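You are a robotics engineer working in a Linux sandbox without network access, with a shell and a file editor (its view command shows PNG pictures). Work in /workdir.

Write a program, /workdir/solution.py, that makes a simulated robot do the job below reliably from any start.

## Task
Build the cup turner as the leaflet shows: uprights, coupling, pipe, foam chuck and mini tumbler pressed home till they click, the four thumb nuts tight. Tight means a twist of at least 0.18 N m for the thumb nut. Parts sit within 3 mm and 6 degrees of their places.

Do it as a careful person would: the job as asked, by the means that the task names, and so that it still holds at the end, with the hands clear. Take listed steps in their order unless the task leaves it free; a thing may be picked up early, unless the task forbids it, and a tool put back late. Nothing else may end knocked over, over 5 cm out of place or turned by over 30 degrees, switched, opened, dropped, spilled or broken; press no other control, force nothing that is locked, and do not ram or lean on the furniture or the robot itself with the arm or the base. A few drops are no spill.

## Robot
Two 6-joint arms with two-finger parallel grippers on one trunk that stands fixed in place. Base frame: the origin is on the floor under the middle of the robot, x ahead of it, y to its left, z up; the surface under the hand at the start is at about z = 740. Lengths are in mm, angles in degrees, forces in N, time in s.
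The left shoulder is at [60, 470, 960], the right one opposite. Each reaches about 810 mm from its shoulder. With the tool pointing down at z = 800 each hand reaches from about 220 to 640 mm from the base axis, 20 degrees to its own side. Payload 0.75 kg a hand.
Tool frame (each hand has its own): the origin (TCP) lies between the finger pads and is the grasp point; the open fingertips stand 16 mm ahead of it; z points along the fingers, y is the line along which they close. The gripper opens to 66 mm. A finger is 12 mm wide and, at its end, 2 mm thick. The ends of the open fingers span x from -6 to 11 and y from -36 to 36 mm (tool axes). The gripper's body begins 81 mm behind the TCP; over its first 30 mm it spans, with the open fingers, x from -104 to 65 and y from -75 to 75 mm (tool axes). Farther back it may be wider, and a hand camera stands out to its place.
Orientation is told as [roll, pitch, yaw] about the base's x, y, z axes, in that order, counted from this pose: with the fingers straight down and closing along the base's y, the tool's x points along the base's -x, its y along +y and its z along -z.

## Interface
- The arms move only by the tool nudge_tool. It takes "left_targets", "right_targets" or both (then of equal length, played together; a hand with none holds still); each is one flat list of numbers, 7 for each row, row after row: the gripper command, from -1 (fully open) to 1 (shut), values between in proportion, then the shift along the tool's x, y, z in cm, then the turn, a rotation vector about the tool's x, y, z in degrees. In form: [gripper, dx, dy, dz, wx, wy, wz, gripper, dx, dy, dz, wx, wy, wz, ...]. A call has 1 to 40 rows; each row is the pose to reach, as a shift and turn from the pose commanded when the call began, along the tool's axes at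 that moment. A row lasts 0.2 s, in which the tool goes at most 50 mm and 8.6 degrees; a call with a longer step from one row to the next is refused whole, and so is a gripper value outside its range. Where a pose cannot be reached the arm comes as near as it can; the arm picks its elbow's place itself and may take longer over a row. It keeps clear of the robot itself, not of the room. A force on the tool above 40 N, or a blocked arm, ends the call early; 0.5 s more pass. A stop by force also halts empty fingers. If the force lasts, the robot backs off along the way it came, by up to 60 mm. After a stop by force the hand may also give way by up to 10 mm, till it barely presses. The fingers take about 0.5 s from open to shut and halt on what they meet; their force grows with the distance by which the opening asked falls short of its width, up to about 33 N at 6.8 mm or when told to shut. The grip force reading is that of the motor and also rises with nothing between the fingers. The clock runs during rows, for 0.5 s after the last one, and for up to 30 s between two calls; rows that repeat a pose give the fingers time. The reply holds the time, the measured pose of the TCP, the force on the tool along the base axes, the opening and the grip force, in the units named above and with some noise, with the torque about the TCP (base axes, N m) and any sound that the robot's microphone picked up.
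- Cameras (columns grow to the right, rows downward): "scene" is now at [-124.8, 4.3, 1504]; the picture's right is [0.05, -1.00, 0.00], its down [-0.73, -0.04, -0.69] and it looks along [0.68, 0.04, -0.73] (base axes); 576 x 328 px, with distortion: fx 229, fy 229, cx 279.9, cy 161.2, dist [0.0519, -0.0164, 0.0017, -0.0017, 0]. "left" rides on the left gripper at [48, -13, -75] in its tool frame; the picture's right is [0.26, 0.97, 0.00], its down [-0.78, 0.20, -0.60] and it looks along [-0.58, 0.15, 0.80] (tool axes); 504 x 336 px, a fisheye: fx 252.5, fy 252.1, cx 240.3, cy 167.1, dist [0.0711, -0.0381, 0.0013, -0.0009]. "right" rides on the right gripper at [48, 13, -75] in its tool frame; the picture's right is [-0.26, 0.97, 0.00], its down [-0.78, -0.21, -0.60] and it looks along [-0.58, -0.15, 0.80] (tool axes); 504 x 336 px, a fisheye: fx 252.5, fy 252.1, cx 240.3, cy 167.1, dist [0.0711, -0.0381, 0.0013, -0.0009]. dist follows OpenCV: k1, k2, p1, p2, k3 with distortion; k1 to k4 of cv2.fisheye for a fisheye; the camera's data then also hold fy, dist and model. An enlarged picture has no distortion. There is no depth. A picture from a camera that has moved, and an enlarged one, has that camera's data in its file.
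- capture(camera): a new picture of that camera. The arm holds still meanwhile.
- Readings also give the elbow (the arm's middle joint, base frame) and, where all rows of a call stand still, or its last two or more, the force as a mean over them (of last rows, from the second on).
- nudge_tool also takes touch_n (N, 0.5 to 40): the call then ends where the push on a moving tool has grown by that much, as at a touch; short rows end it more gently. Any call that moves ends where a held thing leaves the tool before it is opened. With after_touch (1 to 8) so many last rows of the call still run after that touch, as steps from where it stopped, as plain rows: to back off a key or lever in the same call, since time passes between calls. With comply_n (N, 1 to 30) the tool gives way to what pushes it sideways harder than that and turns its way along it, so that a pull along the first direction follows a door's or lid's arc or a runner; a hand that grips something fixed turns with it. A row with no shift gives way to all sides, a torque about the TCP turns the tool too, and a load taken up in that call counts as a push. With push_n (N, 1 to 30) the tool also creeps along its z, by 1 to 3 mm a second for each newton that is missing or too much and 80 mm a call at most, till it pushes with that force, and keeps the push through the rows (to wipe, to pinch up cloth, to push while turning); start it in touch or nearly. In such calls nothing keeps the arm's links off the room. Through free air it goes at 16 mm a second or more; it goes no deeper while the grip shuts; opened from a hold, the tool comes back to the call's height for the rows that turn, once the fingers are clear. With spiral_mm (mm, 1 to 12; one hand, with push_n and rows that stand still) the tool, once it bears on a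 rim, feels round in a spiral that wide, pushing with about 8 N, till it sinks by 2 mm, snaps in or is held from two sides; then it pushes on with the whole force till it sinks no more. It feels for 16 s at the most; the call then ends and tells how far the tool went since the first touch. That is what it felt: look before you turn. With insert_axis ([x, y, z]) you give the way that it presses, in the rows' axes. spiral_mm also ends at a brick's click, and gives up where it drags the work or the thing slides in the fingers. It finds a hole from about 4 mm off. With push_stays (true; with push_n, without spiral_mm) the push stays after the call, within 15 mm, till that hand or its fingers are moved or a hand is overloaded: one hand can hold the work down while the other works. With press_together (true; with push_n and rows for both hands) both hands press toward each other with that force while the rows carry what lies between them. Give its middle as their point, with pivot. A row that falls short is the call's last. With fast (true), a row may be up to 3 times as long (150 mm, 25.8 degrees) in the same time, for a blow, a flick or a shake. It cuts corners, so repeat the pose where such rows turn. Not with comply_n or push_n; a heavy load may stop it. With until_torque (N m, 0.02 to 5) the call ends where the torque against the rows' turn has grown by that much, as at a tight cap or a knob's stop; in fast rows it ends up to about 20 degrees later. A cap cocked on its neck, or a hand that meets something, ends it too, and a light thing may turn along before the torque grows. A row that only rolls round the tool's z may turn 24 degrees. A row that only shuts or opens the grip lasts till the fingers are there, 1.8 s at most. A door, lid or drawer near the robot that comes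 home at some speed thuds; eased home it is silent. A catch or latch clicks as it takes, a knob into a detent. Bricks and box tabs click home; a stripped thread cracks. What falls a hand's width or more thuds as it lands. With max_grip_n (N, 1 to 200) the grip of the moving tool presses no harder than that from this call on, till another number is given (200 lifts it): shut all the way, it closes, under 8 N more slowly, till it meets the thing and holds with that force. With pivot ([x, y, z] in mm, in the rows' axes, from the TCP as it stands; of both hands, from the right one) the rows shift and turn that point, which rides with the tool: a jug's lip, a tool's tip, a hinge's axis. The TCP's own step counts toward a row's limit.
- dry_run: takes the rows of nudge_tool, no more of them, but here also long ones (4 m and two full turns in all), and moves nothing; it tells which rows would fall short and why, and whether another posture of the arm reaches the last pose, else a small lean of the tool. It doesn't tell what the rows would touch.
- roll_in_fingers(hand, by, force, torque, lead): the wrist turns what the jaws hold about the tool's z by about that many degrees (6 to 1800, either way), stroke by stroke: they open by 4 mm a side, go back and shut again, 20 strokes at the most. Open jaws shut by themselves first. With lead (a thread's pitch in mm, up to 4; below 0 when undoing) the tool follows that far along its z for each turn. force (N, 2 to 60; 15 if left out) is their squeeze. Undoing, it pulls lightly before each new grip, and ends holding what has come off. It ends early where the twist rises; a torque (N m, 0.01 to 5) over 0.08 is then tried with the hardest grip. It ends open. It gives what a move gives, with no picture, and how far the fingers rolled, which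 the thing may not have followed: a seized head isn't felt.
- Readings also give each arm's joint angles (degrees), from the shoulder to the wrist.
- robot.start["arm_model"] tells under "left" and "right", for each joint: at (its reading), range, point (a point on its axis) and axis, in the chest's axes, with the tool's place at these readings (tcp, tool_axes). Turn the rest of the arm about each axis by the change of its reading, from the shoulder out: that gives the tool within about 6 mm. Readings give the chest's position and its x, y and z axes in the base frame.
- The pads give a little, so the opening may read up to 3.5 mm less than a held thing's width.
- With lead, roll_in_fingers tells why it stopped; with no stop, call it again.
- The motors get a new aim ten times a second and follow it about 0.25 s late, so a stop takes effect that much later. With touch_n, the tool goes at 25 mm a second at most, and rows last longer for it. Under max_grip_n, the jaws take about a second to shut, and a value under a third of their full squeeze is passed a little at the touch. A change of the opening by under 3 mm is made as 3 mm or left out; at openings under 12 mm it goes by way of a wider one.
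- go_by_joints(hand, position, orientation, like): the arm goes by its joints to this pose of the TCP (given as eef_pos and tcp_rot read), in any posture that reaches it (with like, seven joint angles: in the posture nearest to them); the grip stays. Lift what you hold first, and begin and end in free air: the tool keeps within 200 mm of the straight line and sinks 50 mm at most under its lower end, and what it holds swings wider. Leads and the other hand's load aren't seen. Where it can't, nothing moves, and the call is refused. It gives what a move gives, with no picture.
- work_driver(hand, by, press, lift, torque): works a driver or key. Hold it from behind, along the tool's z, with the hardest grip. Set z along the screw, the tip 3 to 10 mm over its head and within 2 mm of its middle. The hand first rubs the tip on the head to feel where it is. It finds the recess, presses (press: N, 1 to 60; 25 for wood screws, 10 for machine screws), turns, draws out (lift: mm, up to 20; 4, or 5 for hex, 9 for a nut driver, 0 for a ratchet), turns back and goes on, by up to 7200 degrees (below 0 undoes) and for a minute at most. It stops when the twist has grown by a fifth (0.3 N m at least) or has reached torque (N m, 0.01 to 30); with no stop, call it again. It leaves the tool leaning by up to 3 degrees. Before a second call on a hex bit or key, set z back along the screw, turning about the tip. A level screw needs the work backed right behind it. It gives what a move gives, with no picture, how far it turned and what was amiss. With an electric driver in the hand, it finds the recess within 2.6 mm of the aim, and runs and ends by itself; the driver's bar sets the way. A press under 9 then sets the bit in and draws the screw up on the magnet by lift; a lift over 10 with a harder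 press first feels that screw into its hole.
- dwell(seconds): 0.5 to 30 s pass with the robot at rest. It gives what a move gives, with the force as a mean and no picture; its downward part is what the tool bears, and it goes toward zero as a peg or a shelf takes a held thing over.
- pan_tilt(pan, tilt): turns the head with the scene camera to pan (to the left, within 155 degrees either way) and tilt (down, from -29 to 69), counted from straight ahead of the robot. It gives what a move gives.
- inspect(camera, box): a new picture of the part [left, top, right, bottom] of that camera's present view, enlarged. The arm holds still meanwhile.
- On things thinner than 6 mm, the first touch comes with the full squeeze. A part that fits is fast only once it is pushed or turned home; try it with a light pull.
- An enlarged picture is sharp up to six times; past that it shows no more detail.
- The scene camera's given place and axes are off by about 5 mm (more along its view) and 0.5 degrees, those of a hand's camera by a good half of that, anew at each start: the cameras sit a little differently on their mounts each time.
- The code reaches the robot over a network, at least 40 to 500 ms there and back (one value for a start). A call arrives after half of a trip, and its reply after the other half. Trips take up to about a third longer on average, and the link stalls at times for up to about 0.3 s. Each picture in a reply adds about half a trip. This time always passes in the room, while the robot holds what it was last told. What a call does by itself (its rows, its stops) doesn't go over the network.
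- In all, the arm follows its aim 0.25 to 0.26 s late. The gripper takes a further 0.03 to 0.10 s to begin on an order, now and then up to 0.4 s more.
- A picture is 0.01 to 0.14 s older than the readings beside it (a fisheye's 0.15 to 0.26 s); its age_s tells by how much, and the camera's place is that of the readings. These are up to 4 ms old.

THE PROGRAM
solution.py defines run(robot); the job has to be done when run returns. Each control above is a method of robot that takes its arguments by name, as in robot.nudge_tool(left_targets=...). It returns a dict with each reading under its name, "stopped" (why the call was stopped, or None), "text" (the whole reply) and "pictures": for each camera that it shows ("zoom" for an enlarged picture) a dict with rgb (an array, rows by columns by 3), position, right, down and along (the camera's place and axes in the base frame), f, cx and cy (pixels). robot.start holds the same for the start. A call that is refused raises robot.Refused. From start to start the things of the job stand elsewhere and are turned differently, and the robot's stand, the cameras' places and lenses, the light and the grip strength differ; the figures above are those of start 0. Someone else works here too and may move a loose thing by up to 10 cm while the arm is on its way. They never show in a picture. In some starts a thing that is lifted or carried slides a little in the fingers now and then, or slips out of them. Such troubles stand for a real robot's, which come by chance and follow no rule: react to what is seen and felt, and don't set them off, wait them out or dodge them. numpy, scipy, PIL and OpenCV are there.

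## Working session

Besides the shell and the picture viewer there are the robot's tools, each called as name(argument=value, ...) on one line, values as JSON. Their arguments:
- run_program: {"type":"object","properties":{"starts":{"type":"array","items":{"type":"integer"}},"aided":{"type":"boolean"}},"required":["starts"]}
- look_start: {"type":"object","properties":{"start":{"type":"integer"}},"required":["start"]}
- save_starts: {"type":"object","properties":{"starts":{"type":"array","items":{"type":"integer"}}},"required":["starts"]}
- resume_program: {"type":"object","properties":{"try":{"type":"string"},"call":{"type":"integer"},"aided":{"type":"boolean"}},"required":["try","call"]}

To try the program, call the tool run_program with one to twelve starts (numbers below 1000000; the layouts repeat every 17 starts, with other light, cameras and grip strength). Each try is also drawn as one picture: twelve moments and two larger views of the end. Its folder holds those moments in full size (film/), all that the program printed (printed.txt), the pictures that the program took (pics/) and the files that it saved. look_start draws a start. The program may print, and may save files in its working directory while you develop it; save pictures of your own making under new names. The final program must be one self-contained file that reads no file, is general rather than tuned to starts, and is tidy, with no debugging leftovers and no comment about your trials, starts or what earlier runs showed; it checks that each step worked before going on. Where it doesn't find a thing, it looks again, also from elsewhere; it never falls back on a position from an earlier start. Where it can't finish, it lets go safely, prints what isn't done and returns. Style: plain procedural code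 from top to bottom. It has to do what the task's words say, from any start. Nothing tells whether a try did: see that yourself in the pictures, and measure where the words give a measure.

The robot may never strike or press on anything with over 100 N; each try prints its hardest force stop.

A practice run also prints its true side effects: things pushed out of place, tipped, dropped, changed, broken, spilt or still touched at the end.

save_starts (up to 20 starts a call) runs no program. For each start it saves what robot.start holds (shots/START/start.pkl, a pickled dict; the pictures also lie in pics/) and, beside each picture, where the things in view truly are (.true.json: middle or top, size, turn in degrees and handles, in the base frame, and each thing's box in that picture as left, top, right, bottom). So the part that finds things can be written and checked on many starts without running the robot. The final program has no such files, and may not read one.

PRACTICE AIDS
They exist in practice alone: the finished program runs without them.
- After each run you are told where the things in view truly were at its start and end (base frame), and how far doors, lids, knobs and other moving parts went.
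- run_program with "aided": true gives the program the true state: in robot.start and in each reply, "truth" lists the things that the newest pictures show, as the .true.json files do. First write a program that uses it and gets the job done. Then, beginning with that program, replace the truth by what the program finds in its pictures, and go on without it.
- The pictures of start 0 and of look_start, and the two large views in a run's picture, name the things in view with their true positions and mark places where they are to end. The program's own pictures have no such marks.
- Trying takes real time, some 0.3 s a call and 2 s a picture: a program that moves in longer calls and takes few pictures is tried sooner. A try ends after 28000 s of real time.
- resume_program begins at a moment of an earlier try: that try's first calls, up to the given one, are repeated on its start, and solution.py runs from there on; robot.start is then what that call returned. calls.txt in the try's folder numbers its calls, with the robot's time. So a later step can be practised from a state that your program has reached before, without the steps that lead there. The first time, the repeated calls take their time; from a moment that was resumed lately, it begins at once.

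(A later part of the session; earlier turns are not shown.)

```bash
cd /workdir && awk '/=== SEAT 16/,/=== SEAT 18/' runs/037_start41/log.txt | cut -c1-230 | head -120
```

```text
[672 1346s] === SEAT 16 thumb nut
[672 1346s] station [420.  -74.  739.2] base [418.1  15.  739.2] -92
[674 1350s]   #279 base+ left sc 0.62 su 2 [-0.6 -0.7 -1.3  0.4  0.1 -0.3] 0.6s
[675 1353s]   settle 1 [-0.  -0.4 -0.5 -0.2 -0.1  0. ]
[677 1356s]   settle 1 [-0.1 -0.3  0.1 -0.4 -0.1  0.2]
[678 1357s]   shut tcp [423.8 139.1 884.3] F [-1.4  0.7 -1. ] M [-0.1, -0.26, 0.08] w 30.8 g 31.3
[684 1366s]   #280 base+ left sc 0.57 su 1 [ 0.7 -1.9 -1.2  0.2  0.1 -0.1] 0.6s
[684 1366s] station [420.  -74.  739.2] base [422.  -66.  739.2] -90
[686 1374s]   #281 base+ left sc 0.68 su 2 [-1.  -0.4 -0.6  0.4 -0.4 -0.1] 0.7s
[687 1377s]   settle 1 [ 0.8 -0.2 -0.2  0.1 -0.   0. ]
[688 1378s]   settle 0 [-0.5 -0.3 -0.5 -0.   0.1 -0.2]
[689 1380s]   shut tcp [417.4  58.5 884.7] F [ 2.8 -3.   2. ] M [0.11, 0.24, 0.01] w 30.8 g 30.8
[695 1387s]   #282 base+ left sc 0.66 su 4 [ 1.3 -1.5 -1.3  0.4 -0.4  0.1] 0.8s
[695 1387s] station [420.  -74.  739.2] base [422.9 -67.8 739.2] -90
[695 1387s] PLAN thumb nut right w 27 firm here tcp [ 391.  -377.7  766.7] z [-0.01, -0.0, -1.0] x [-0.84, -0.54, 0.01] 0.5s
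[698 1398s]   #283 thumb nut right sc 0.71 su 0 [-0.2  1.7  0.4 -0.1 -0.5  0.2] TRUE ([398.0, -372.0, 757.0], 3.0, 0) [ 390.7 -376.1  756.1] 0.6s
[698 1398s]   #284 search thumb nut right sc 0.71 su 0 ov 0.78 [ 390.8 -376.1  756. ] up [0.0, -0.0, 1.0] 9.0s
[699 1410s]   settle 1 [ 0.5  0.2  2.7  0.2 -0.3  0.1]
[702 1415s]   settle 2 [ 0.6  0.7  0.4  0.3 -0.1  0. ]
[703 1416s]   shut tcp [ 391.3 -375.3  767.6] F [-0.   0.3 -0.1] M [-0.02, -0.1, 0.03] w 26.1 g 31.0
[704 1418s] PLAN thumb nut right w 27 firm seat tcp [463.6 -59.4 891.3] z [0.0, 0.0, -1.0] x [-0.87, -0.5, -0.0] 0.7s
[706 1422s]   #285 base+ right sc 0.57 su 2 [ 0.9  2.6 -0.2 -0.2 -0.1  0.2] 0.8s
[706 1422s]   #286 thumb nut right sc 0.67 su 0 [ 0.2 -0.  -0.1  0.2 -0.2  0.1] TRUE ([467.0, -55.0, 906.0], 1.0, 0) [464.9 -59.2 906.4] 0.3s
[706 1422s]   held seen True [ 0.7 -0.1  0.6 -0.1  0.  -0.1]
[708 1427s]   settle 2 [-0.4 -0.  -0.2 -0.   0.5  0.1]
[709 1427s]   #287 base+ right sc 0.59 su 1 [-0.5 -0.2  0.8 -0.2  0.1 -0.1] 0.9s
[709 1427s]   #288 thumb nut right sc 0.69 su 0 [ 0.   0.  -0.1  0.  -0.1 -0. ] TRUE ([466.0, -53.0, 890.0], 1.0, 1) [463.4 -56.8 889.9] 0.3s
[709 1427s]   held seen True [ 0.6 -0.1  0.6 -0.1 -0.1 -0.1]
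[710 1429s]   push n2 f0 miss [ 0.5 -0.7 -2.  -0.1 -0.2 -0.1] tcp [464.4 -57.6 894.5] F [ 9.5  9.3 -0.2]
[711 1431s]   push n2 f0 miss [ 0.4 -0.7  1.6 -0.1 -0.  -0. ] tcp [464.4 -57.6 891.1] F [-1.  -3.5  5.3]
[712 1432s]   work_in left 4.9 tcp [464.4 -57.8 891.3] F [-0.4 -1.3 -2.1] M [0.1, -0.24, 0.0] w 26.1 g 31.1
[713 1433s]   roll 20 False j5 35.2 dq -0.3 twist -0.03 w 26.1 [464.7 -58.1 891.2]
[714 1436s]   roll 115 False j5 150.0 dq -0.3 twist -0.03 w 26.1 [464.1 -60.  890.6]
[716 1443s]   roll 299 False j5 148.7 dq -0.4 twist -0.06 w 26.1 [464.8 -57.5 894.2]
[718 1451s]   roll 301 False j5 149.2 dq -0.4 twist -0.04 w 26.1 [463.9 -59.1 888.6]
[720 1459s]   roll 300 False j5 148.9 dq -0.6 twist -0.07 w 26.1 [465.  -58.2 887. ]
[722 1467s]   roll 299 False j5 148.6 dq -0.4 twist -0.04 w 26.1 [463.9 -57.8 889. ]
[724 1473s]   >> nudge_tool stopped in row 4 (right hand): the torque grew by the amount asked; the commanded pose is now the measured one ['stopped in row 4 (right hand): the torque grew by the amount asked; the commanded pose is
[724 1473s]   roll 300 True j5 -111.7 dq 0.0 twist 0.04 w 24.2 [461.9 -59.9 879.9]
[725 1474s]   roll 10 False j5 -103.1 dq -1.5 twist -0.14 w 24.2 [460.5 -60.5 879.2]
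[726 1476s]   roll 10 False j5 -93.7 dq -2.0 twist -0.23 w 24.2 [459.  -58.7 880. ]
[727 1477s]   roll 10 False j5 -84.0 dq -2.1 twist -0.23 w 25.0 [459.  -60.8 879. ]
[728 1479s]   roll 10 False j5 -75.1 dq -3.1 twist -0.50 w 25.4 [460.4 -61.5 879.2]
[731 1482s]   #289 base+ right sc 0.08 su 1 [ 1.1  1.3 -0.5  0.1 -0.  -0. ] 0.8s
[731 1482s]   #290 base+ right sc 0.12 su 3 [-12.5   3.1  -0.5   0.1   0.1  -1.8] 1.0s
[731 1482s] PRINT Setback: the base is not where it was.
[735 1490s]   #291 left tray scene sc 0.93 su 4 [-0.7  1.1 -0.3 -0.1  0.1 -0.2] 0.3s
[736 1490s]   #292 right tray scene sc 0.89 su 2 [-1.3 -0.5 -0.2  0.1  0.1 -0.1] 0.4s
[740 1490s]   #293 search base scene sc 0.43 su 1 ov 0.18 [417.6 -55.6 818.6] up [0.0, -0.0, 1.0] 3.2s
[741 1490s]   #294 search base scene sc 0.43 su 1 ov 0.18 [417.3 -55.6 818.9] up [0.0, -0.0, 1.0] 3.2s
[744 1503s]   #295 search base right sc 0.09 su 0 ov 0.10 [323.8   9.1 817.4] up [-0.0, 0.0, 1.0] 3.6s
[748 1514s]   #296 search base left sc 0.09 su 0 ov 0.23 [425.1 -67.5 817.6] up [0.0, -0.0, 1.0] 3.4s
[752 1525s]   #297 search base right sc 0.23 su 1 ov 0.18 [414.6 -66.7 816.8] up [-0.0, -0.0, 1.0] 3.0s
[756 1536s]   #298 search base left sc 0.06 su 0 ov 0.00 [677.  300.6 818.8] up [0.0, -0.0, 1.0] 3.8s
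[760 1550s]   #299 search base right sc 0.14 su 1 ov 0.11 [411.1 -78.4 817.8] up [0.0, 0.0, 1.0] 3.3s
[763 1562s]   #300 base+ right sc 0.50 su 1 [ 1.2  0.6 -0.4 -0.1  0.1  0.1] 0.9s
[763 1562s]   #301 thumb nut right sc 0.76 su 1 [ 0.   0.   1.8  0.3  0.1 -8.1] TRUE ([463.0, -55.0, 876.0], 35.0, 0) [459.3 -59.5 875.3] 0.5s
[763 1562s]   look_in_seat True 0.76 [ 0.   0.1  0.   0.3  0.  -8.1]
[763 1562s] SAVED 17 real 2289 cpu 302 {'real_nudge_tool': 1597, 'n_nudge_tool': 590, 'real_pan_tilt': 1, 'n_pan_tilt': 1, 'real_capture': 1, 'n_capture': 1, 'real_inspect': 233, 'n_inspect': 171}
[763 1562s] === SEAT 17 thumb nut
[763 1562s] station [420.  -68.  739.2] base [418.4 -55.2 739.2] -108
[766 1571s]   #302 base+ left sc 0.55 su 1 [-0.4 -2.  -0.3  0.3  0.1 -0. ] 0.6s
[767 1574s]   settle 1 [ 1.3 -0.8 -0.9 -0.1 -0.   0.1]
[771 1579s]   settle 3 [ 0.8 -0.  -0.3 -0.1 -0.1 -0.1]
[772 1580s]   shut tcp [458.5  60.9 885.4] F [-0.5  1.  -0.8] M [0.02, 0.11, -0.07] w 30.8 g 30.9
[778 1589s]   #303 base+ left sc 0.55 su 2 [-2.3 -1.4 -0.7  0.1  0.  -1.4] 0.7s
[778 1589s] station [417.6 -63.8 739.2] base [417.6 -63.8 739.2] -92
[778 1589s] PLAN thumb nut right w 27 firm here tcp [ 387.7 -482.4  758.7] z [0.0, 0.2, -0.98] x [0.05, -0.98, -0.2] 0.7s
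[781 1598s]   #304 thumb nut right sc 0.74 su 0 [-0.9  2.2  0.8  0.  -0.7 -0. ] TRUE ([462.0, -51.0, 876.0], 51.0, 0) [ 386.8 -478.   748.6] 0.4s
[781 1598s]   #305 search thumb nut right sc 0.75 su 0 ov 0.77 [ 386.8 -478.   748.6] up [0.2, -0.03, 0.98] 6.9s
[783 1609s]   settle 2 [-0.   0.4  0.7  0.2  0.2  0.4]
[786 1613s]   settle 2 [-0.5 -0.7 -0.7  0.1 -0.1 -0.1]
[787 1614s]   shut tcp [ 386.4 -480.5  758.8] F [ 1.5 -0.2 -0.4] M [0.08, 0.11, 0.08] w 26.1 g 31.0
[788 1616s] PLAN thumb nut right w 27 firm seat tcp [378.5 -55.  890.4] z [-0.0, 0.0, -1.0] x [0.85, -0.53, -0.0] 0.7s
[790 1622s]   #306 base+ right sc 0.55 su 2 [-0.4  2.2 -0.  -0.3  0.   0.2] 0.8s
[790 1622s]   #307 thumb nut right sc 0.48 su 4 [-0.1  0.5  0.4 -1.3  0.4 -0.2] TRUE ([462.0, -51.0, 876.0], 51.0, 0) [377.4 -58.7 904.9] 0.4s
[790 1622s]   #308 thumb nut right sc 0.49 su 4 [-0.1  0.4  0.5 -1.4  0.4 -0.2] TRUE ([462.0, -51.0, 876.0], 51.0, 0) [377.4 -58.7 905. ] 0.6s
[790 1622s]   held seen True [-1.2 -0.6 -1.  -1.3  0.4  0.2]
[794 1629s]   settle 3 [ 0.3  0.3 -1.5 -0.4 -0.   0. ]
[795 1629s]   #309 base+ right sc 0.57 su 1 [-0.   0.5  0.1 -0.3  0.1  0.1] 0.7s
[795 1629s]   #310 thumb nut right sc 0.55 su 2 [ 0.  -0.2  0.3 -0.8  0.5  0.2] TRUE ([462.0, -51.0, 876.0], 51.0, 0) [377.7 -51.9 889.1] 0.3s
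[795 1629s]   #311 thumb nut right sc 0.56 su 2 [ 0.  -0.2  0.3 -0.8  0.5  0.3] TRUE ([462.0, -51.0, 876.0], 51.0, 0) [377.7 -51.9 889.2] 0.4s
[795 1629s]   held seen True [-1.1 -0.6 -1.2 -2.2  0.4 -0.1]
[796 1632s]   push n2 f0 miss [ 1.4  3.7  3.9  0.5 -0.1  0. ] tcp [379.5 -49.7 897.8] F [ 5.1  6.6 -0.1]
[797 1635s]   push n13 f4 miss [-0.6  0.1 -5.6 -0.5  0.6  0.1] tcp [377.7 -52.9 891.2] F [-2.5 -4.5  0.5]
[798 1636s]   push n1 f4 miss [-0.7 -0.1  0.7 -0.2 -0.  -0.1] tcp [377.4 -53.3 889.4] F [2.7 4.8 3.2]
[799 1638s]   work_in left 5.6 tcp [377.2 -53.3 889.4] F [-0.1 -0.4 -3.5] M [-0.03, 0.01, -0.02] w 26.1 g 30.5
[800 1639s]   roll 20 False j5 -75.9 dq -0.4 twist -0.04 w 26.1 [377.3 -53.2 889.4]
[801 1642s]   roll 226 False j5 149.4 dq -1.0 twist -0.03 w 26.1 [377.8 -53.4 889.8]
[803 1651s]   roll 299 False j5 148.7 dq -0.6 twist -0.03 w 26.1 [377.4 -51.5 891.5]
[805 1660s]   roll 300 False j5 148.5 dq -0.8 twist -0.04 w 26.1 [377.1 -52.4 891.5]
[807 1671s]   roll 300 False j5 148.8 dq -0.5 twist -0.04 w 26.1 [374.6 -50.4 891. ]
[809 1680s]   roll 300 False j5 148.2 dq -1.1 twist -0.04 w 26.1 [375.9 -50.9 892.3]
[811 1690s]   roll 300 False j5 148.8 dq -0.6 twist -0.03 w 26.1 [374.8 -49.9 892.3]
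[813 1701s]   roll 300 False j5 148.8 dq -0.4 twist -0.06 w 26.1 [374.8 -49.2 893.6]
[815 1708s]   >> nudge_tool stopped in row 9 (right hand): the torque grew by the amount asked; the commanded pose is now the measured one ['stopped in row 9 (right hand): the torque grew by the amount asked; the commanded pose is
[815 1708s]   roll 300 True j5 -21.7 dq 0.0 twist 0.15 w 26.1 [374.5 -54.  893.2]
[816 1710s]   roll 10 False j5 -13.8 dq -2.1 twist -0.19 w 26.1 [373.6 -53.7 892.7]
[817 1711s]   roll 10 False j5 -4.3 dq -2.6 twist -0.30 w 26.1 [373.1 -53.4 892.7]
[818 1712s]   roll 4 False j5 -0.3 dq -2.6 twist -0.34 w 26.1 [372.9 -53.3 892.6]
[821 1716s]   #312 base+ right sc 0.40 su 3 [-1.5  3.   0.4  0.1  0.1  0.4] 0.6s
[821 1716s]   #313 base+ right sc 0.41 su 0 [-1.5  4.2  0.3 -0.   0.1  0.4] 0.7s
[821 1716s]   #314 thumb nut right sc 0.53 su 6 [ 0.2  1.4 -1.   0.2 -0.2 25.6] TRUE ([460.0, -46.0, 876.0], 51.0, 0) [375.9 -48.9 873.5] 0.4s
[821 1716s]   look_in_seat True 0.53 [ 0.6 -1.4 -0.  -0.2  0.1 25.6]
[821 1716s] SAVED 18 real 2549 cpu 319 {'real_nudge_tool': 1831, 'n_nudge_tool': 642, 'real_pan_tilt': 1, 'n_pan_tilt': 1, 'real_capture': 1, 'n_capture': 1, 'real_inspect': 241, 'n_inspect': 177}
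[821 1716s] === SEAT 18 foam chuck
```

```bash
cd /workdir && awk '/=== SEAT 16/,/=== SEAT 18/' runs/037_start47/log.txt | cut -c1-230 | head -150
```

```text
[619 1288s] === SEAT 16 thumb nut
[619 1288s] station [468.6 155.  740.2] base [468.6 155.  740.2] -92
[619 1288s] PLAN thumb nut right w 27  here tcp [ 480.8 -237.2  779.6] z [0.13, 0.23, -0.97] x [-0.48, -0.84, -0.26] 1.8s
[622 1298s]   #265 thumb nut right sc 0.78 su 1 [1.3 2.4 0.6 0.1 0.1 1. ] TRUE ([483.0, -235.0, 762.0], 91.0, 0) [ 482.4 -234.3  762.9] 0.4s
[622 1298s]   #266 search thumb nut right sc 0.78 su 1 ov 0.61 [ 482.4 -234.3  762.9] up [-0.0, 0.0, 1.0] 4.9s
[623 1305s]   settle 1 [-0.8  0.6 -0.2 -0.1  0.1 -0.1]
[625 1308s]   settle 1 [-0.2  0.4 -0.1  0.  -0.1  0.2]
[626 1310s]   shut tcp [ 482.  -233.7  780.5] F [-1.5 -0.3 -0.1] M [-0.03, -0.04, 0.0] w 25.9 g 31.2
[627 1312s] PLAN thumb nut right w 27  stop tcp [412.   48.7 787.4] z [0.23, 0.13, -0.97] x [-0.84, -0.48, -0.26] 2.6s
[629 1317s]   #267 thumb nut right sc 0.59 su 0 [ 0.1 -0.1  0.5  0.4 -0.3  0.1] TRUE ([413.0, 47.0, 791.0], 60.0, 0) [412.6  46.7 792.6] 0.3s
[629 1317s]   #268 thumb nut right sc 0.59 su 0 [ 0.1 -0.1  0.5  0.4 -0.3  0.1] TRUE ([413.0, 47.0, 791.0], 60.0, 0) [412.6  46.7 792.7] 0.4s
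[629 1317s]   held seen True [-0.1  0.2 -0.6 15.2 -0.2 58. ]
[632 1322s]   settle 3 [ 0.1 -0.1 -1.5 -0.1  0.1 -0.3]
[635 1327s] PLAN thumb nut left w 27 firm here tcp [412.4  48.8 781.3] z [-0.0, -0.0, -1.0] x [-0.86, -0.5, 0.0] 0.4s
[638 1336s]   #269 thumb nut left sc 0.69 su 1 [-1.   1.9 -0.9  0.3 -0.5 -0.2] TRUE ([412.0, 49.0, 769.0], 60.0, 0) [411.4  50.6 769.3] 0.3s
[640 1340s]   settle 2 [-1.   0.6 -1.9  0.1  0.1 -0.1]
[641 1342s]   settle 0 [-0.1  0.2 -0.4 -0.1 -0.  -0. ]
[642 1343s]   shut tcp [411.6  50.7 780.3] F [-1.8  2.2 -0.3] M [-0.06, -0.02, -0.01] w 25.9 g 31.3
[643 1345s] PLAN thumb nut left w 27 firm seat tcp [508.9 161.7 891.5] z [-0.0, -0.0, -1.0] x [-0.88, -0.47, 0.0] 0.5s
[645 1348s]   #270 base+ left sc 0.48 su 0 [ 0.1 -0.5 -0.5 -0.1 -0.   0. ] 0.7s
[645 1348s]   #271 thumb nut left sc 0.64 su 4 [ 0.   0.3 -1.7 -1.3  2.5 -0.1] TRUE ([511.0, 159.0, 905.0], 58.0, 3) [509.6 160.6 905.5] 0.3s
[645 1348s]   held seen True [-0.7  0.3  1.3  1.5  2.6 60.1]
[646 1351s]   settle 1 [-0.1  0.3 -0.9  0.1  0.1 -0.2]
[647 1351s]   #272 base+ left sc 0.52 su 0 [-0.4  0.7 -0.1  0.   0.  -0. ] 0.7s
[647 1351s]   #273 thumb nut left sc 0.65 su 0 [ 0.   0.  -0.1  0.   0.   0.1] TRUE ([510.0, 160.0, 890.0], 58.0, 1) [508.9 161.7 890. ] 0.3s
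[647 1351s]   held seen True [-0.7  0.3  1.4  1.4  2.6 60. ]
[648 1353s]   push n2 f0 miss [ 0.3 -0.3  0.2 -0.1 -0.1 -0.1] tcp [508.4 161.  897.6] F [ 4.5 -3.2  1.3]
[649 1354s]   push n2 f0 miss [ 0.7 -0.3  0.4 -0.1 -0.1  0.2] tcp [508.8 161.  893. ] F [-5.   2.6  2.9]
[650 1356s]   work_in left 5.8 tcp [508.6 161.  893.3] F [-4.3  4.4 -2.2] M [-0.09, -0.12, -0.01] w 25.9 g 31.1
[651 1357s]   roll 20 False j5 -43.1 dq -0.6 twist 0.01 w 25.9 [509.2 161.1 894.4]
[652 1360s]   roll 193 False j5 150.2 dq -0.4 twist -0.01 w 25.9 [507.2 160.4 894.2]
[654 1368s]   roll 299 False j5 148.6 dq -0.8 twist -0.02 w 26.2 [509.6 160.1 894.1]
[656 1378s]   roll 300 False j5 148.5 dq -1.1 twist -0.07 w 26.2 [509.  160.1 894.2]
[658 1388s]   roll 300 False j5 149.0 dq -0.7 twist -0.02 w 26.2 [508.8 160.1 894.4]
[660 1397s]   roll 300 False j5 148.6 dq -1.1 twist -0.03 w 26.2 [509.  160.1 894.5]
[662 1406s]   roll 300 False j5 148.5 dq -0.8 twist -0.06 w 26.2 [509.1 160.1 894.4]
[664 1415s]   roll 300 False j5 148.4 dq -1.0 twist -0.05 w 26.2 [508.9 160.2 895. ]
[666 1424s]   roll 300 False j5 148.8 dq -0.6 twist -0.01 w 25.9 [508.9 160.3 894.8]
[668 1431s]   >> nudge_tool stopped in row 6 (left hand): the torque grew by the amount asked; the commanded pose is now the measured one ['stopped in row 6 (left hand): the torque grew by the amount asked; the commanded pose is n
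[668 1431s]   roll 300 True j5 -84.7 dq 0.0 twist 0.16 w 26.2 [510.1 160.9 894.7]
[669 1432s]   roll 10 False j5 -77.0 dq -2.3 twist -0.21 w 26.2 [510.1 160.8 894.7]
[670 1434s]   roll 10 False j5 -67.4 dq -2.7 twist -0.30 w 26.2 [510.1 160.7 894.7]
[671 1435s]   roll 4 False j5 -63.5 dq -2.8 twist -0.35 w 26.2 [510.2 160.6 894.6]
[674 1438s]   #274 base+ left sc 0.54 su 2 [ 1.8 -0.9  0.2  0.2  0.2 -0.2] 0.8s
[674 1438s]   #275 thumb nut left sc 0.67 su 1 [ 0.2  0.6 -1.  -0.  -0.3  2.2] TRUE ([512.0, 159.0, 874.0], 180.0, 0) [510.8 161.3 874. ] 0.5s
[674 1438s]   look_in_seat True 0.67 [-0.1  0.6 -0.   0.1 -0.2  2.2]
[674 1438s] SAVED 17 real 2129 cpu 270 {'real_nudge_tool': 1531, 'n_nudge_tool': 534, 'real_pan_tilt': 1, 'n_pan_tilt': 1, 'real_capture': 1, 'n_capture': 1, 'real_inspect': 193, 'n_inspect': 138}
[674 1438s] === SEAT 17 thumb nut
[674 1438s] station [469.9 154.6 740.2] base [469.9 154.6 740.2] -92
[674 1438s] PLAN thumb nut right w 16  here tcp [ 414.  -156.7  767.3] z [-0.04, -0.02, -1.0] x [-1.0, 0.0, 0.04] 4.0s
[677 1450s]   #276 thumb nut right sc 0.58 su 1 [-0.3 -0.1  0.7  0.9 -1.9  0.4] TRUE ([410.0, -157.0, 748.0], 0.0, 180) [ 409.9 -157.2  748.4] 0.4s
[677 1450s]   #277 search thumb nut right sc 0.57 su 0 ov 0.74 [ 409.9 -157.2  748.4] up [0.0, -0.0, -1.0] 7.4s
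[679 1462s]   settle 2 [ 0.   0.4 -1.   0.1 -0.   0.1]
[680 1463s]   settle 0 [ 0.3 -0.8  0.1 -0.1  0.1 -0.4]
[681 1464s]   shut tcp [ 413.5 -157.3  768.3] F [ 1.9  1.6 -0.1] M [-0.1, 0.11, -0.02] w 14.7 g 31.4
[682 1466s] PLAN thumb nut right w 16  air tcp [495.2 -17.5 938.6] z [0.0, 1.0, 0.0] x [0.87, -0.0, 0.5] 4.1s
[684 1476s]   #278 thumb nut right sc 0.47 su 1 [-0.6 -0.7 -0.1  0.2 -0.2  0.1] TRUE ([500.0, -1.0, 947.0], 180.0, 90) [497.7   1.1 948.6] 0.4s
[684 1476s]   #279 thumb nut right sc 0.47 su 0 [-0.5 -0.7 -0.1  0.2 -0.2  0.1] TRUE ([500.0, -1.0, 947.0], 180.0, 90) [497.7   1.1 948.6] 0.7s
[684 1476s]   held seen True [ 1.2 -2.7 -0.6  0.2 -0.2 59.8]
[684 1476s] PLAN thumb nut left w 27  air tcp [499.1  18.1 951.2] z [0.0, -1.0, 0.0] x [-0.5, -0.0, -0.87] 4.1s
[686 1487s]   #280 thumb nut left sc 0.70 su 1 [ 0.3 -2.   0.3 -0.1 -0.1 -0.5] TRUE ([500.0, -1.0, 948.0], 180.0, 90) [498.   -0.5 950.3] 0.4s
[687 1489s]   settle 1 [-0.7 -0.2 -1.4  0.2  0.  -0.1]
[689 1492s]   settle 1 [-0.8  0.1 -0.6 -0.3  0.1  0.1]
[690 1493s]   shut tcp [499.   16.6 952.7] F [ 0.6 -0.5 -0.2] M [0.12, 0.0, -0.14] w 25.9 g 30.8
[692 1496s] PLAN thumb nut left w 27  stop tcp [415.   49.1 785.3] z [0.0, -0.01, -1.0] x [-1.0, 0.0, -0.0] 4.5s
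[695 1512s]   #281 thumb nut left sc 0.43 su 13 [-1.6  0.  -3.7 -0.9  1.6  0. ] TRUE ([414.0, 48.0, 789.0], -150.0, 1) [412.3  48.6 792.3] 0.3s
[695 1512s]   #282 thumb nut left sc 0.64 su 6 [-0.5  0.6 -5.6 -0.3  0.   0. ] TRUE ([414.0, 48.0, 789.0], -150.0, 1) [413.4  49.2 790.4] 0.5s
[695 1512s]   held seen True [-0.5  0.2  3.7 -0.2  0.2 -0.1]
[695 1512s] PLAN thumb nut left w 27  stop tcp [415.5  48.4 790.9] z [0.0, -0.0, -1.0] x [-1.0, 0.0, -0.0] 2.8s
[697 1518s]   #283 thumb nut left sc 0.63 su 0 [ 0.   0.  -0.   0.1 -0.  -0. ] TRUE ([414.0, 48.0, 793.0], -150.0, 1) [413.5  49.3 794. ] 0.3s
[697 1518s]   held seen True [-0.6  0.2  3.7 -0.3  0.2 -0.1]
[699 1521s]   settle 2 [-0.2 -0.1  0.4 -0.  -0.  -0.1]
[702 1526s] PLAN thumb nut left w 27 firm here tcp [413.9  47.3 781.3] z [0.0, -0.0, -1.0] x [-1.0, -0.01, -0.0] 0.6s
[704 1528s]   #284 thumb nut left sc 0.60 su 0 [-0.2 -0.5 -0.4  0.4 -0.1 -0.1] TRUE ([414.0, 45.0, 769.0], -150.0, 0) [413.7  46.7 769.8] 0.4s
[705 1530s]   settle 1 [-0.5  0.8 -1.   0.  -0.  -0.1]
[708 1535s]   settle 2 [ 0.9 -0.7  0.4 -0.  -0.   0.1]
[709 1536s]   shut tcp [414.   45.9 781.4] F [-0.9  1.3  0.1] M [-0.07, -0.13, -0.01] w 25.9 g 30.9
[710 1538s] PLAN thumb nut left w 27 firm seat tcp [430.9 164.4 892.3] z [0.0, 0.0, -1.0] x [-0.88, -0.47, -0.0] 0.7s
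[712 1542s]   #285 base+ left sc 0.48 su 1 [ 0.7  0.4  1.   0.   0.1 -0. ] 0.8s
[712 1542s]   #286 thumb nut left sc 0.61 su 1 [-0.   0.3  0.1  0.2  0.1  0.3] TRUE ([432.0, 162.0, 904.0], -122.0, 0) [431.2 164.1 905.1] 0.4s
[712 1542s]   held seen True [  0.7   0.2   0.3  -0.    0.3 179.7]
[718 1551s]   settle 6 [ 0.  -0.4  2.5  0.   0.1  0. ]
[719 1551s]   #287 base+ left sc 0.46 su 0 [ 0.3 -0.7  0.3  0.1  0.1  0.1] 0.7s
[719 1551s]   #288 thumb nut left sc 0.61 su 0 [-0.   0.  -0.1  0.2 -0.5 -0. ] TRUE ([432.0, 162.0, 895.0], -122.0, 0) [431.  164.  894.9] 0.4s
[719 1551s]   held seen True [  0.9   0.3   0.4  -0.8   0.2 179.7]
[727 1562s]   settle 8 [ 0.3  0.3  2.9  0.2 -0.2  0. ]
[728 1562s]   #289 base+ left sc 0.48 su 0 [ 0.5 -0.4  0.3  0.1  0.2  0.1] 0.8s
[728 1562s]   #290 thumb nut left sc 0.62 su 0 [-0.1  0.   0.1 -0.1 -0.1  0.1] TRUE ([432.0, 162.0, 894.0], -122.0, 0) [431.4 163.8 894.8] 0.4s
[728 1562s]   held seen True [  0.9   0.3   0.3  -1.   -0.  179.7]
[729 1565s]   push n2 f0 miss [ 0.3  0.3  4.9 -0.3 -0.2  0. ] tcp [432.7 164.  906. ] F [-6.8  7.3 25.2]
[730 1569s]   push n13 f4 miss [ 0.2  0.5  0.8  0.3  0.  -0.1] tcp [432.7 164.  905.8] F [-9.6  8.6 16.3]
[731 1570s]   push n1 f4 miss [ 0.4  0.4  2.4  0.3  0.  -0.1] tcp [432.9 163.9 905.7] F [-4.5  6.  29. ]
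[732 1573s]   push n13 f8 miss [ 0.4  0.5  0.5 -0.1  0.1 -0.2] tcp [432.9 164.1 905.1] F [-7.3  6.7 17.3]
[733 1574s]   push n1 f8 miss [ 0.7  0.5  2.2  0.2 -0.3 -0.1] tcp [433.1 164.  904.9] F [-6.1  5.6 26.1]
[734 1578s]   push n13 f12 miss [ 0.6  0.8 -0.7  0.1 -0.1 -0. ] tcp [433.1 164.3 903.2] F [-5.8  6.9 18. ]
[735 1579s]   work_in left 16.5 tcp [433.2 164.2 903.4] F [-4.6  3.8  5.9] M [-0.03, -0.07, -0.02] w 25.9 g 30.9
[736 1580s] PRINT Setback: the thumb nut did not go in.
[738 1582s] station [470.   82.  740.2] base [470.7 154.2 740.2] -92
[740 1586s]   #291 thumb nut left sc 0.70 su 8 [-0.1 -0.5  3.3  0.4 -0.3 -0.3] TRUE ([411.0, 7.0, 782.0], -91.0, 1) [410.    9.5 782.7] 0.3s
[740 1586s]   held seen True [   1.5    0.3   -3.     1.7    0.1 -180. ]
[743 1590s]   settle 3 [-0.4 -0.9 -1.2  0.1  0.1 -0.2]
[746 1595s]   >> nudge_tool None ['heard: thud, thud']
[748 1599s]   #292 base+ left sc 0.04 su 0 [-0.3  0.1 -0.1  0.  -0.  -0.1] 0.7s
[748 1599s]   #293 base+ left sc 0.05 su 0 [-0.9  0.4  0.1 -0.   0.  -0.3] 1.0s
[748 1599s] PRINT Setback: the base is not where it was.
[752 1606s]   #294 left tray scene sc 0.86 su 1 [-0.6 -0.  -0.2 -0.1  0.1 -0. ] 0.3s
[753 1606s]   #295 right tray scene sc 0.86 su 1 [ 0.3  2.3 -0.2  0.1  0.   0.8] 0.4s
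[757 1606s]   #296 search base scene sc 0.39 su 0 ov 0.14 [475.7  86.3 820. ] up [0.0, -0.0, 1.0] 2.9s
[758 1606s]   #297 search base scene sc 0.39 su 1 ov 0.14 [475.5  86.5 820.1] up [0.0, -0.0, 1.0] 3.1s
[761 1618s]   #298 search base left sc 0.13 su 0 ov 0.26 [384.  -23.4 819.2] up [0.0, 0.0, 1.0] 3.7s
[765 1630s]   #299 search base left sc 0.08 su 0 ov 0.17 [368.4 -87.9 819.2] up [-0.0, -0.0, 1.0] 3.1s
[769 1644s]   #300 search base right sc 0.47 su 1 ov 0.12 [476.1  86.7 818.4] up [0.0, -0.0, 1.0] 3.4s
[773 1657s]   #301 search base left sc 0.11 su 0 ov 0.02 [512.1 171.9 819. ] up [0.0, 0.0, 1.0] 3.3s
[774 1657s]   #302 search base left sc 0.07 su 0 ov 0.03 [818.7 299.3 818.2] up [-0.0, 0.0, 1.0] 2.9s
[778 1674s]   #303 search base right sc 0.12 su 1 ov 0.05 [490.8 -39.8 818. ] up [0.0, -0.0, 1.0] 2.9s
[779 1682s] station [476.   86.6 740.2] base [476.   86.6 740.2] -84
[779 1682s] PLAN thumb nut left w 27  here tcp [406.9   6.9 786. ] z [0.26, -0.0, -0.97] x [0.97, -0.0, 0.26] 2.1s
[781 1690s]   #304 thumb nut left sc 0.06 su 2 [-3.7 -2.1  0.1  0.2 -0.2  0.7] TRUE ([517.0, 98.0, 874.0], -172.0, 0) [409.5   4.7 770.3] 0.3s
[781 1690s]   #305 search thumb nut left sc 0.08 su 0 ov -0.00 [399.7  15.7 754.2] up [0.9, 0.05, 0.43] 4.9s
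[781 1690s] PRINT Setback: the thumb nut is not where it was.
[785 1704s]   #306 left tray scene sc 0.87 su 2 [-0.6  0.1 -0.2 -0.1  0.1 -0. ] 0.2s
[786 1704s]   #307 right tray scene sc 0.86 su 1 [ 0.3  2.3 -0.2  0.1  0.   0.8] 0.3s
[790 1704s]   #308 search thumb nut scene sc 0.21 su 0 ov 0.00 [439.4  14.3 776. ] up [0.03, -0.74, 0.68] 3.2s
[791 1704s]   #309 search thumb nut scene sc 0.21 su 0 ov 0.07 [ 469.6 -354.   754.5] up [0.85, -0.01, 0.53] 2.8s
[792 1704s]   #310 search thumb nut scene sc 0.18 su 0 ov 0.06 [ 443.  -360.4  751.6] up [0.72, -0.07, 0.69] 2.6s
[795 1719s]   #311 search thumb nut left sc 0.31 su 1 ov 0.12 [452.1 334.5 758.6] up [-0.1, -0.76, 0.64] 3.9s
[796 1719s]   #312 search thumb nut left sc 0.18 su 0 ov 0.06 [581.9 358.7 759.6] up [0.72, 0.07, 0.69] 3.1s
[797 1719s]   #313 search thumb nut left sc 0.10 su 0 ov 0.05 [453.4 137.9 772.9] up [0.04, -0.51, 0.86] 4.4s
[798 1719s]   #314 search thumb nut left sc 0.02 su 0 ov 0.01 [460.5 179.6 860.7] up [0.02, 0.81, 0.58] 4.3s
[799 1719s]   #315 search thumb nut left sc 0.38 su 1 ov 0.04 [565.5 321.6 751.8] up [0.7, -0.1, 0.7] 2.6s
[800 1719s]   #316 search thumb nut left sc 0.00 su 0 ov 0.04 [507.7 246.1 774.6] up [0.0, -0.9, 0.44] 3.0s
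[804 1749s]   #317 search thumb nut left sc 0.48 su 1 ov 0.00 [483.4  99.2 769.3] up [-0.0, 0.98, 0.18] 2.6s
[805 1749s]   #318 search thumb nut left sc 0.65 su 3 ov 0.13 [878.9 487.7 752.7] up [0.06, -0.97, 0.24] 1.7s
[806 1749s]   #319 search thumb nut left sc 0.29 su 2 ov 0.05 [470.9 136.9 771.6] up [-0.02, -0.97, 0.25] 3.3s
[807 1749s]   #320 search thumb nut left sc 0.49 su 0 ov 0.01 [460.1 202.6 769.4] up [0.03, -0.99, 0.11] 3.6s
[808 1749s]   #321 search thumb nut left sc 0.30 su 1 ov 0.01 [788.9 410.2 750.4] up [0.01, 0.75, 0.66] 2.6s
[809 1749s]   #322 search thumb nut left sc 0.17 su 0 ov 0.01 [715.5 381.5 775.6] up [0.01, 0.85, 0.53] 3.0s
[810 1771s] station [476.   86.6 740.2] base [476.   86.6 740.2] -84
[810 1771s] PRINT Setback: no grip on the thumb nut leads to its place.
[810 1771s] PRINT FAILED seat 17 thumb nut it failed 4 times
[812 1784s] SAVED 18 real 2629 cpu 407 {'real_nudge_tool': 1809, 'n_nudge_tool': 620, 'real_pan_tilt': 1, 'n_pan_tilt': 1, 'real_capture': 1, 'n_capture': 1, 'real_inspect': 273, 'n_inspect': 190}
[812 1784s] === SEAT 18 foam chuck
```

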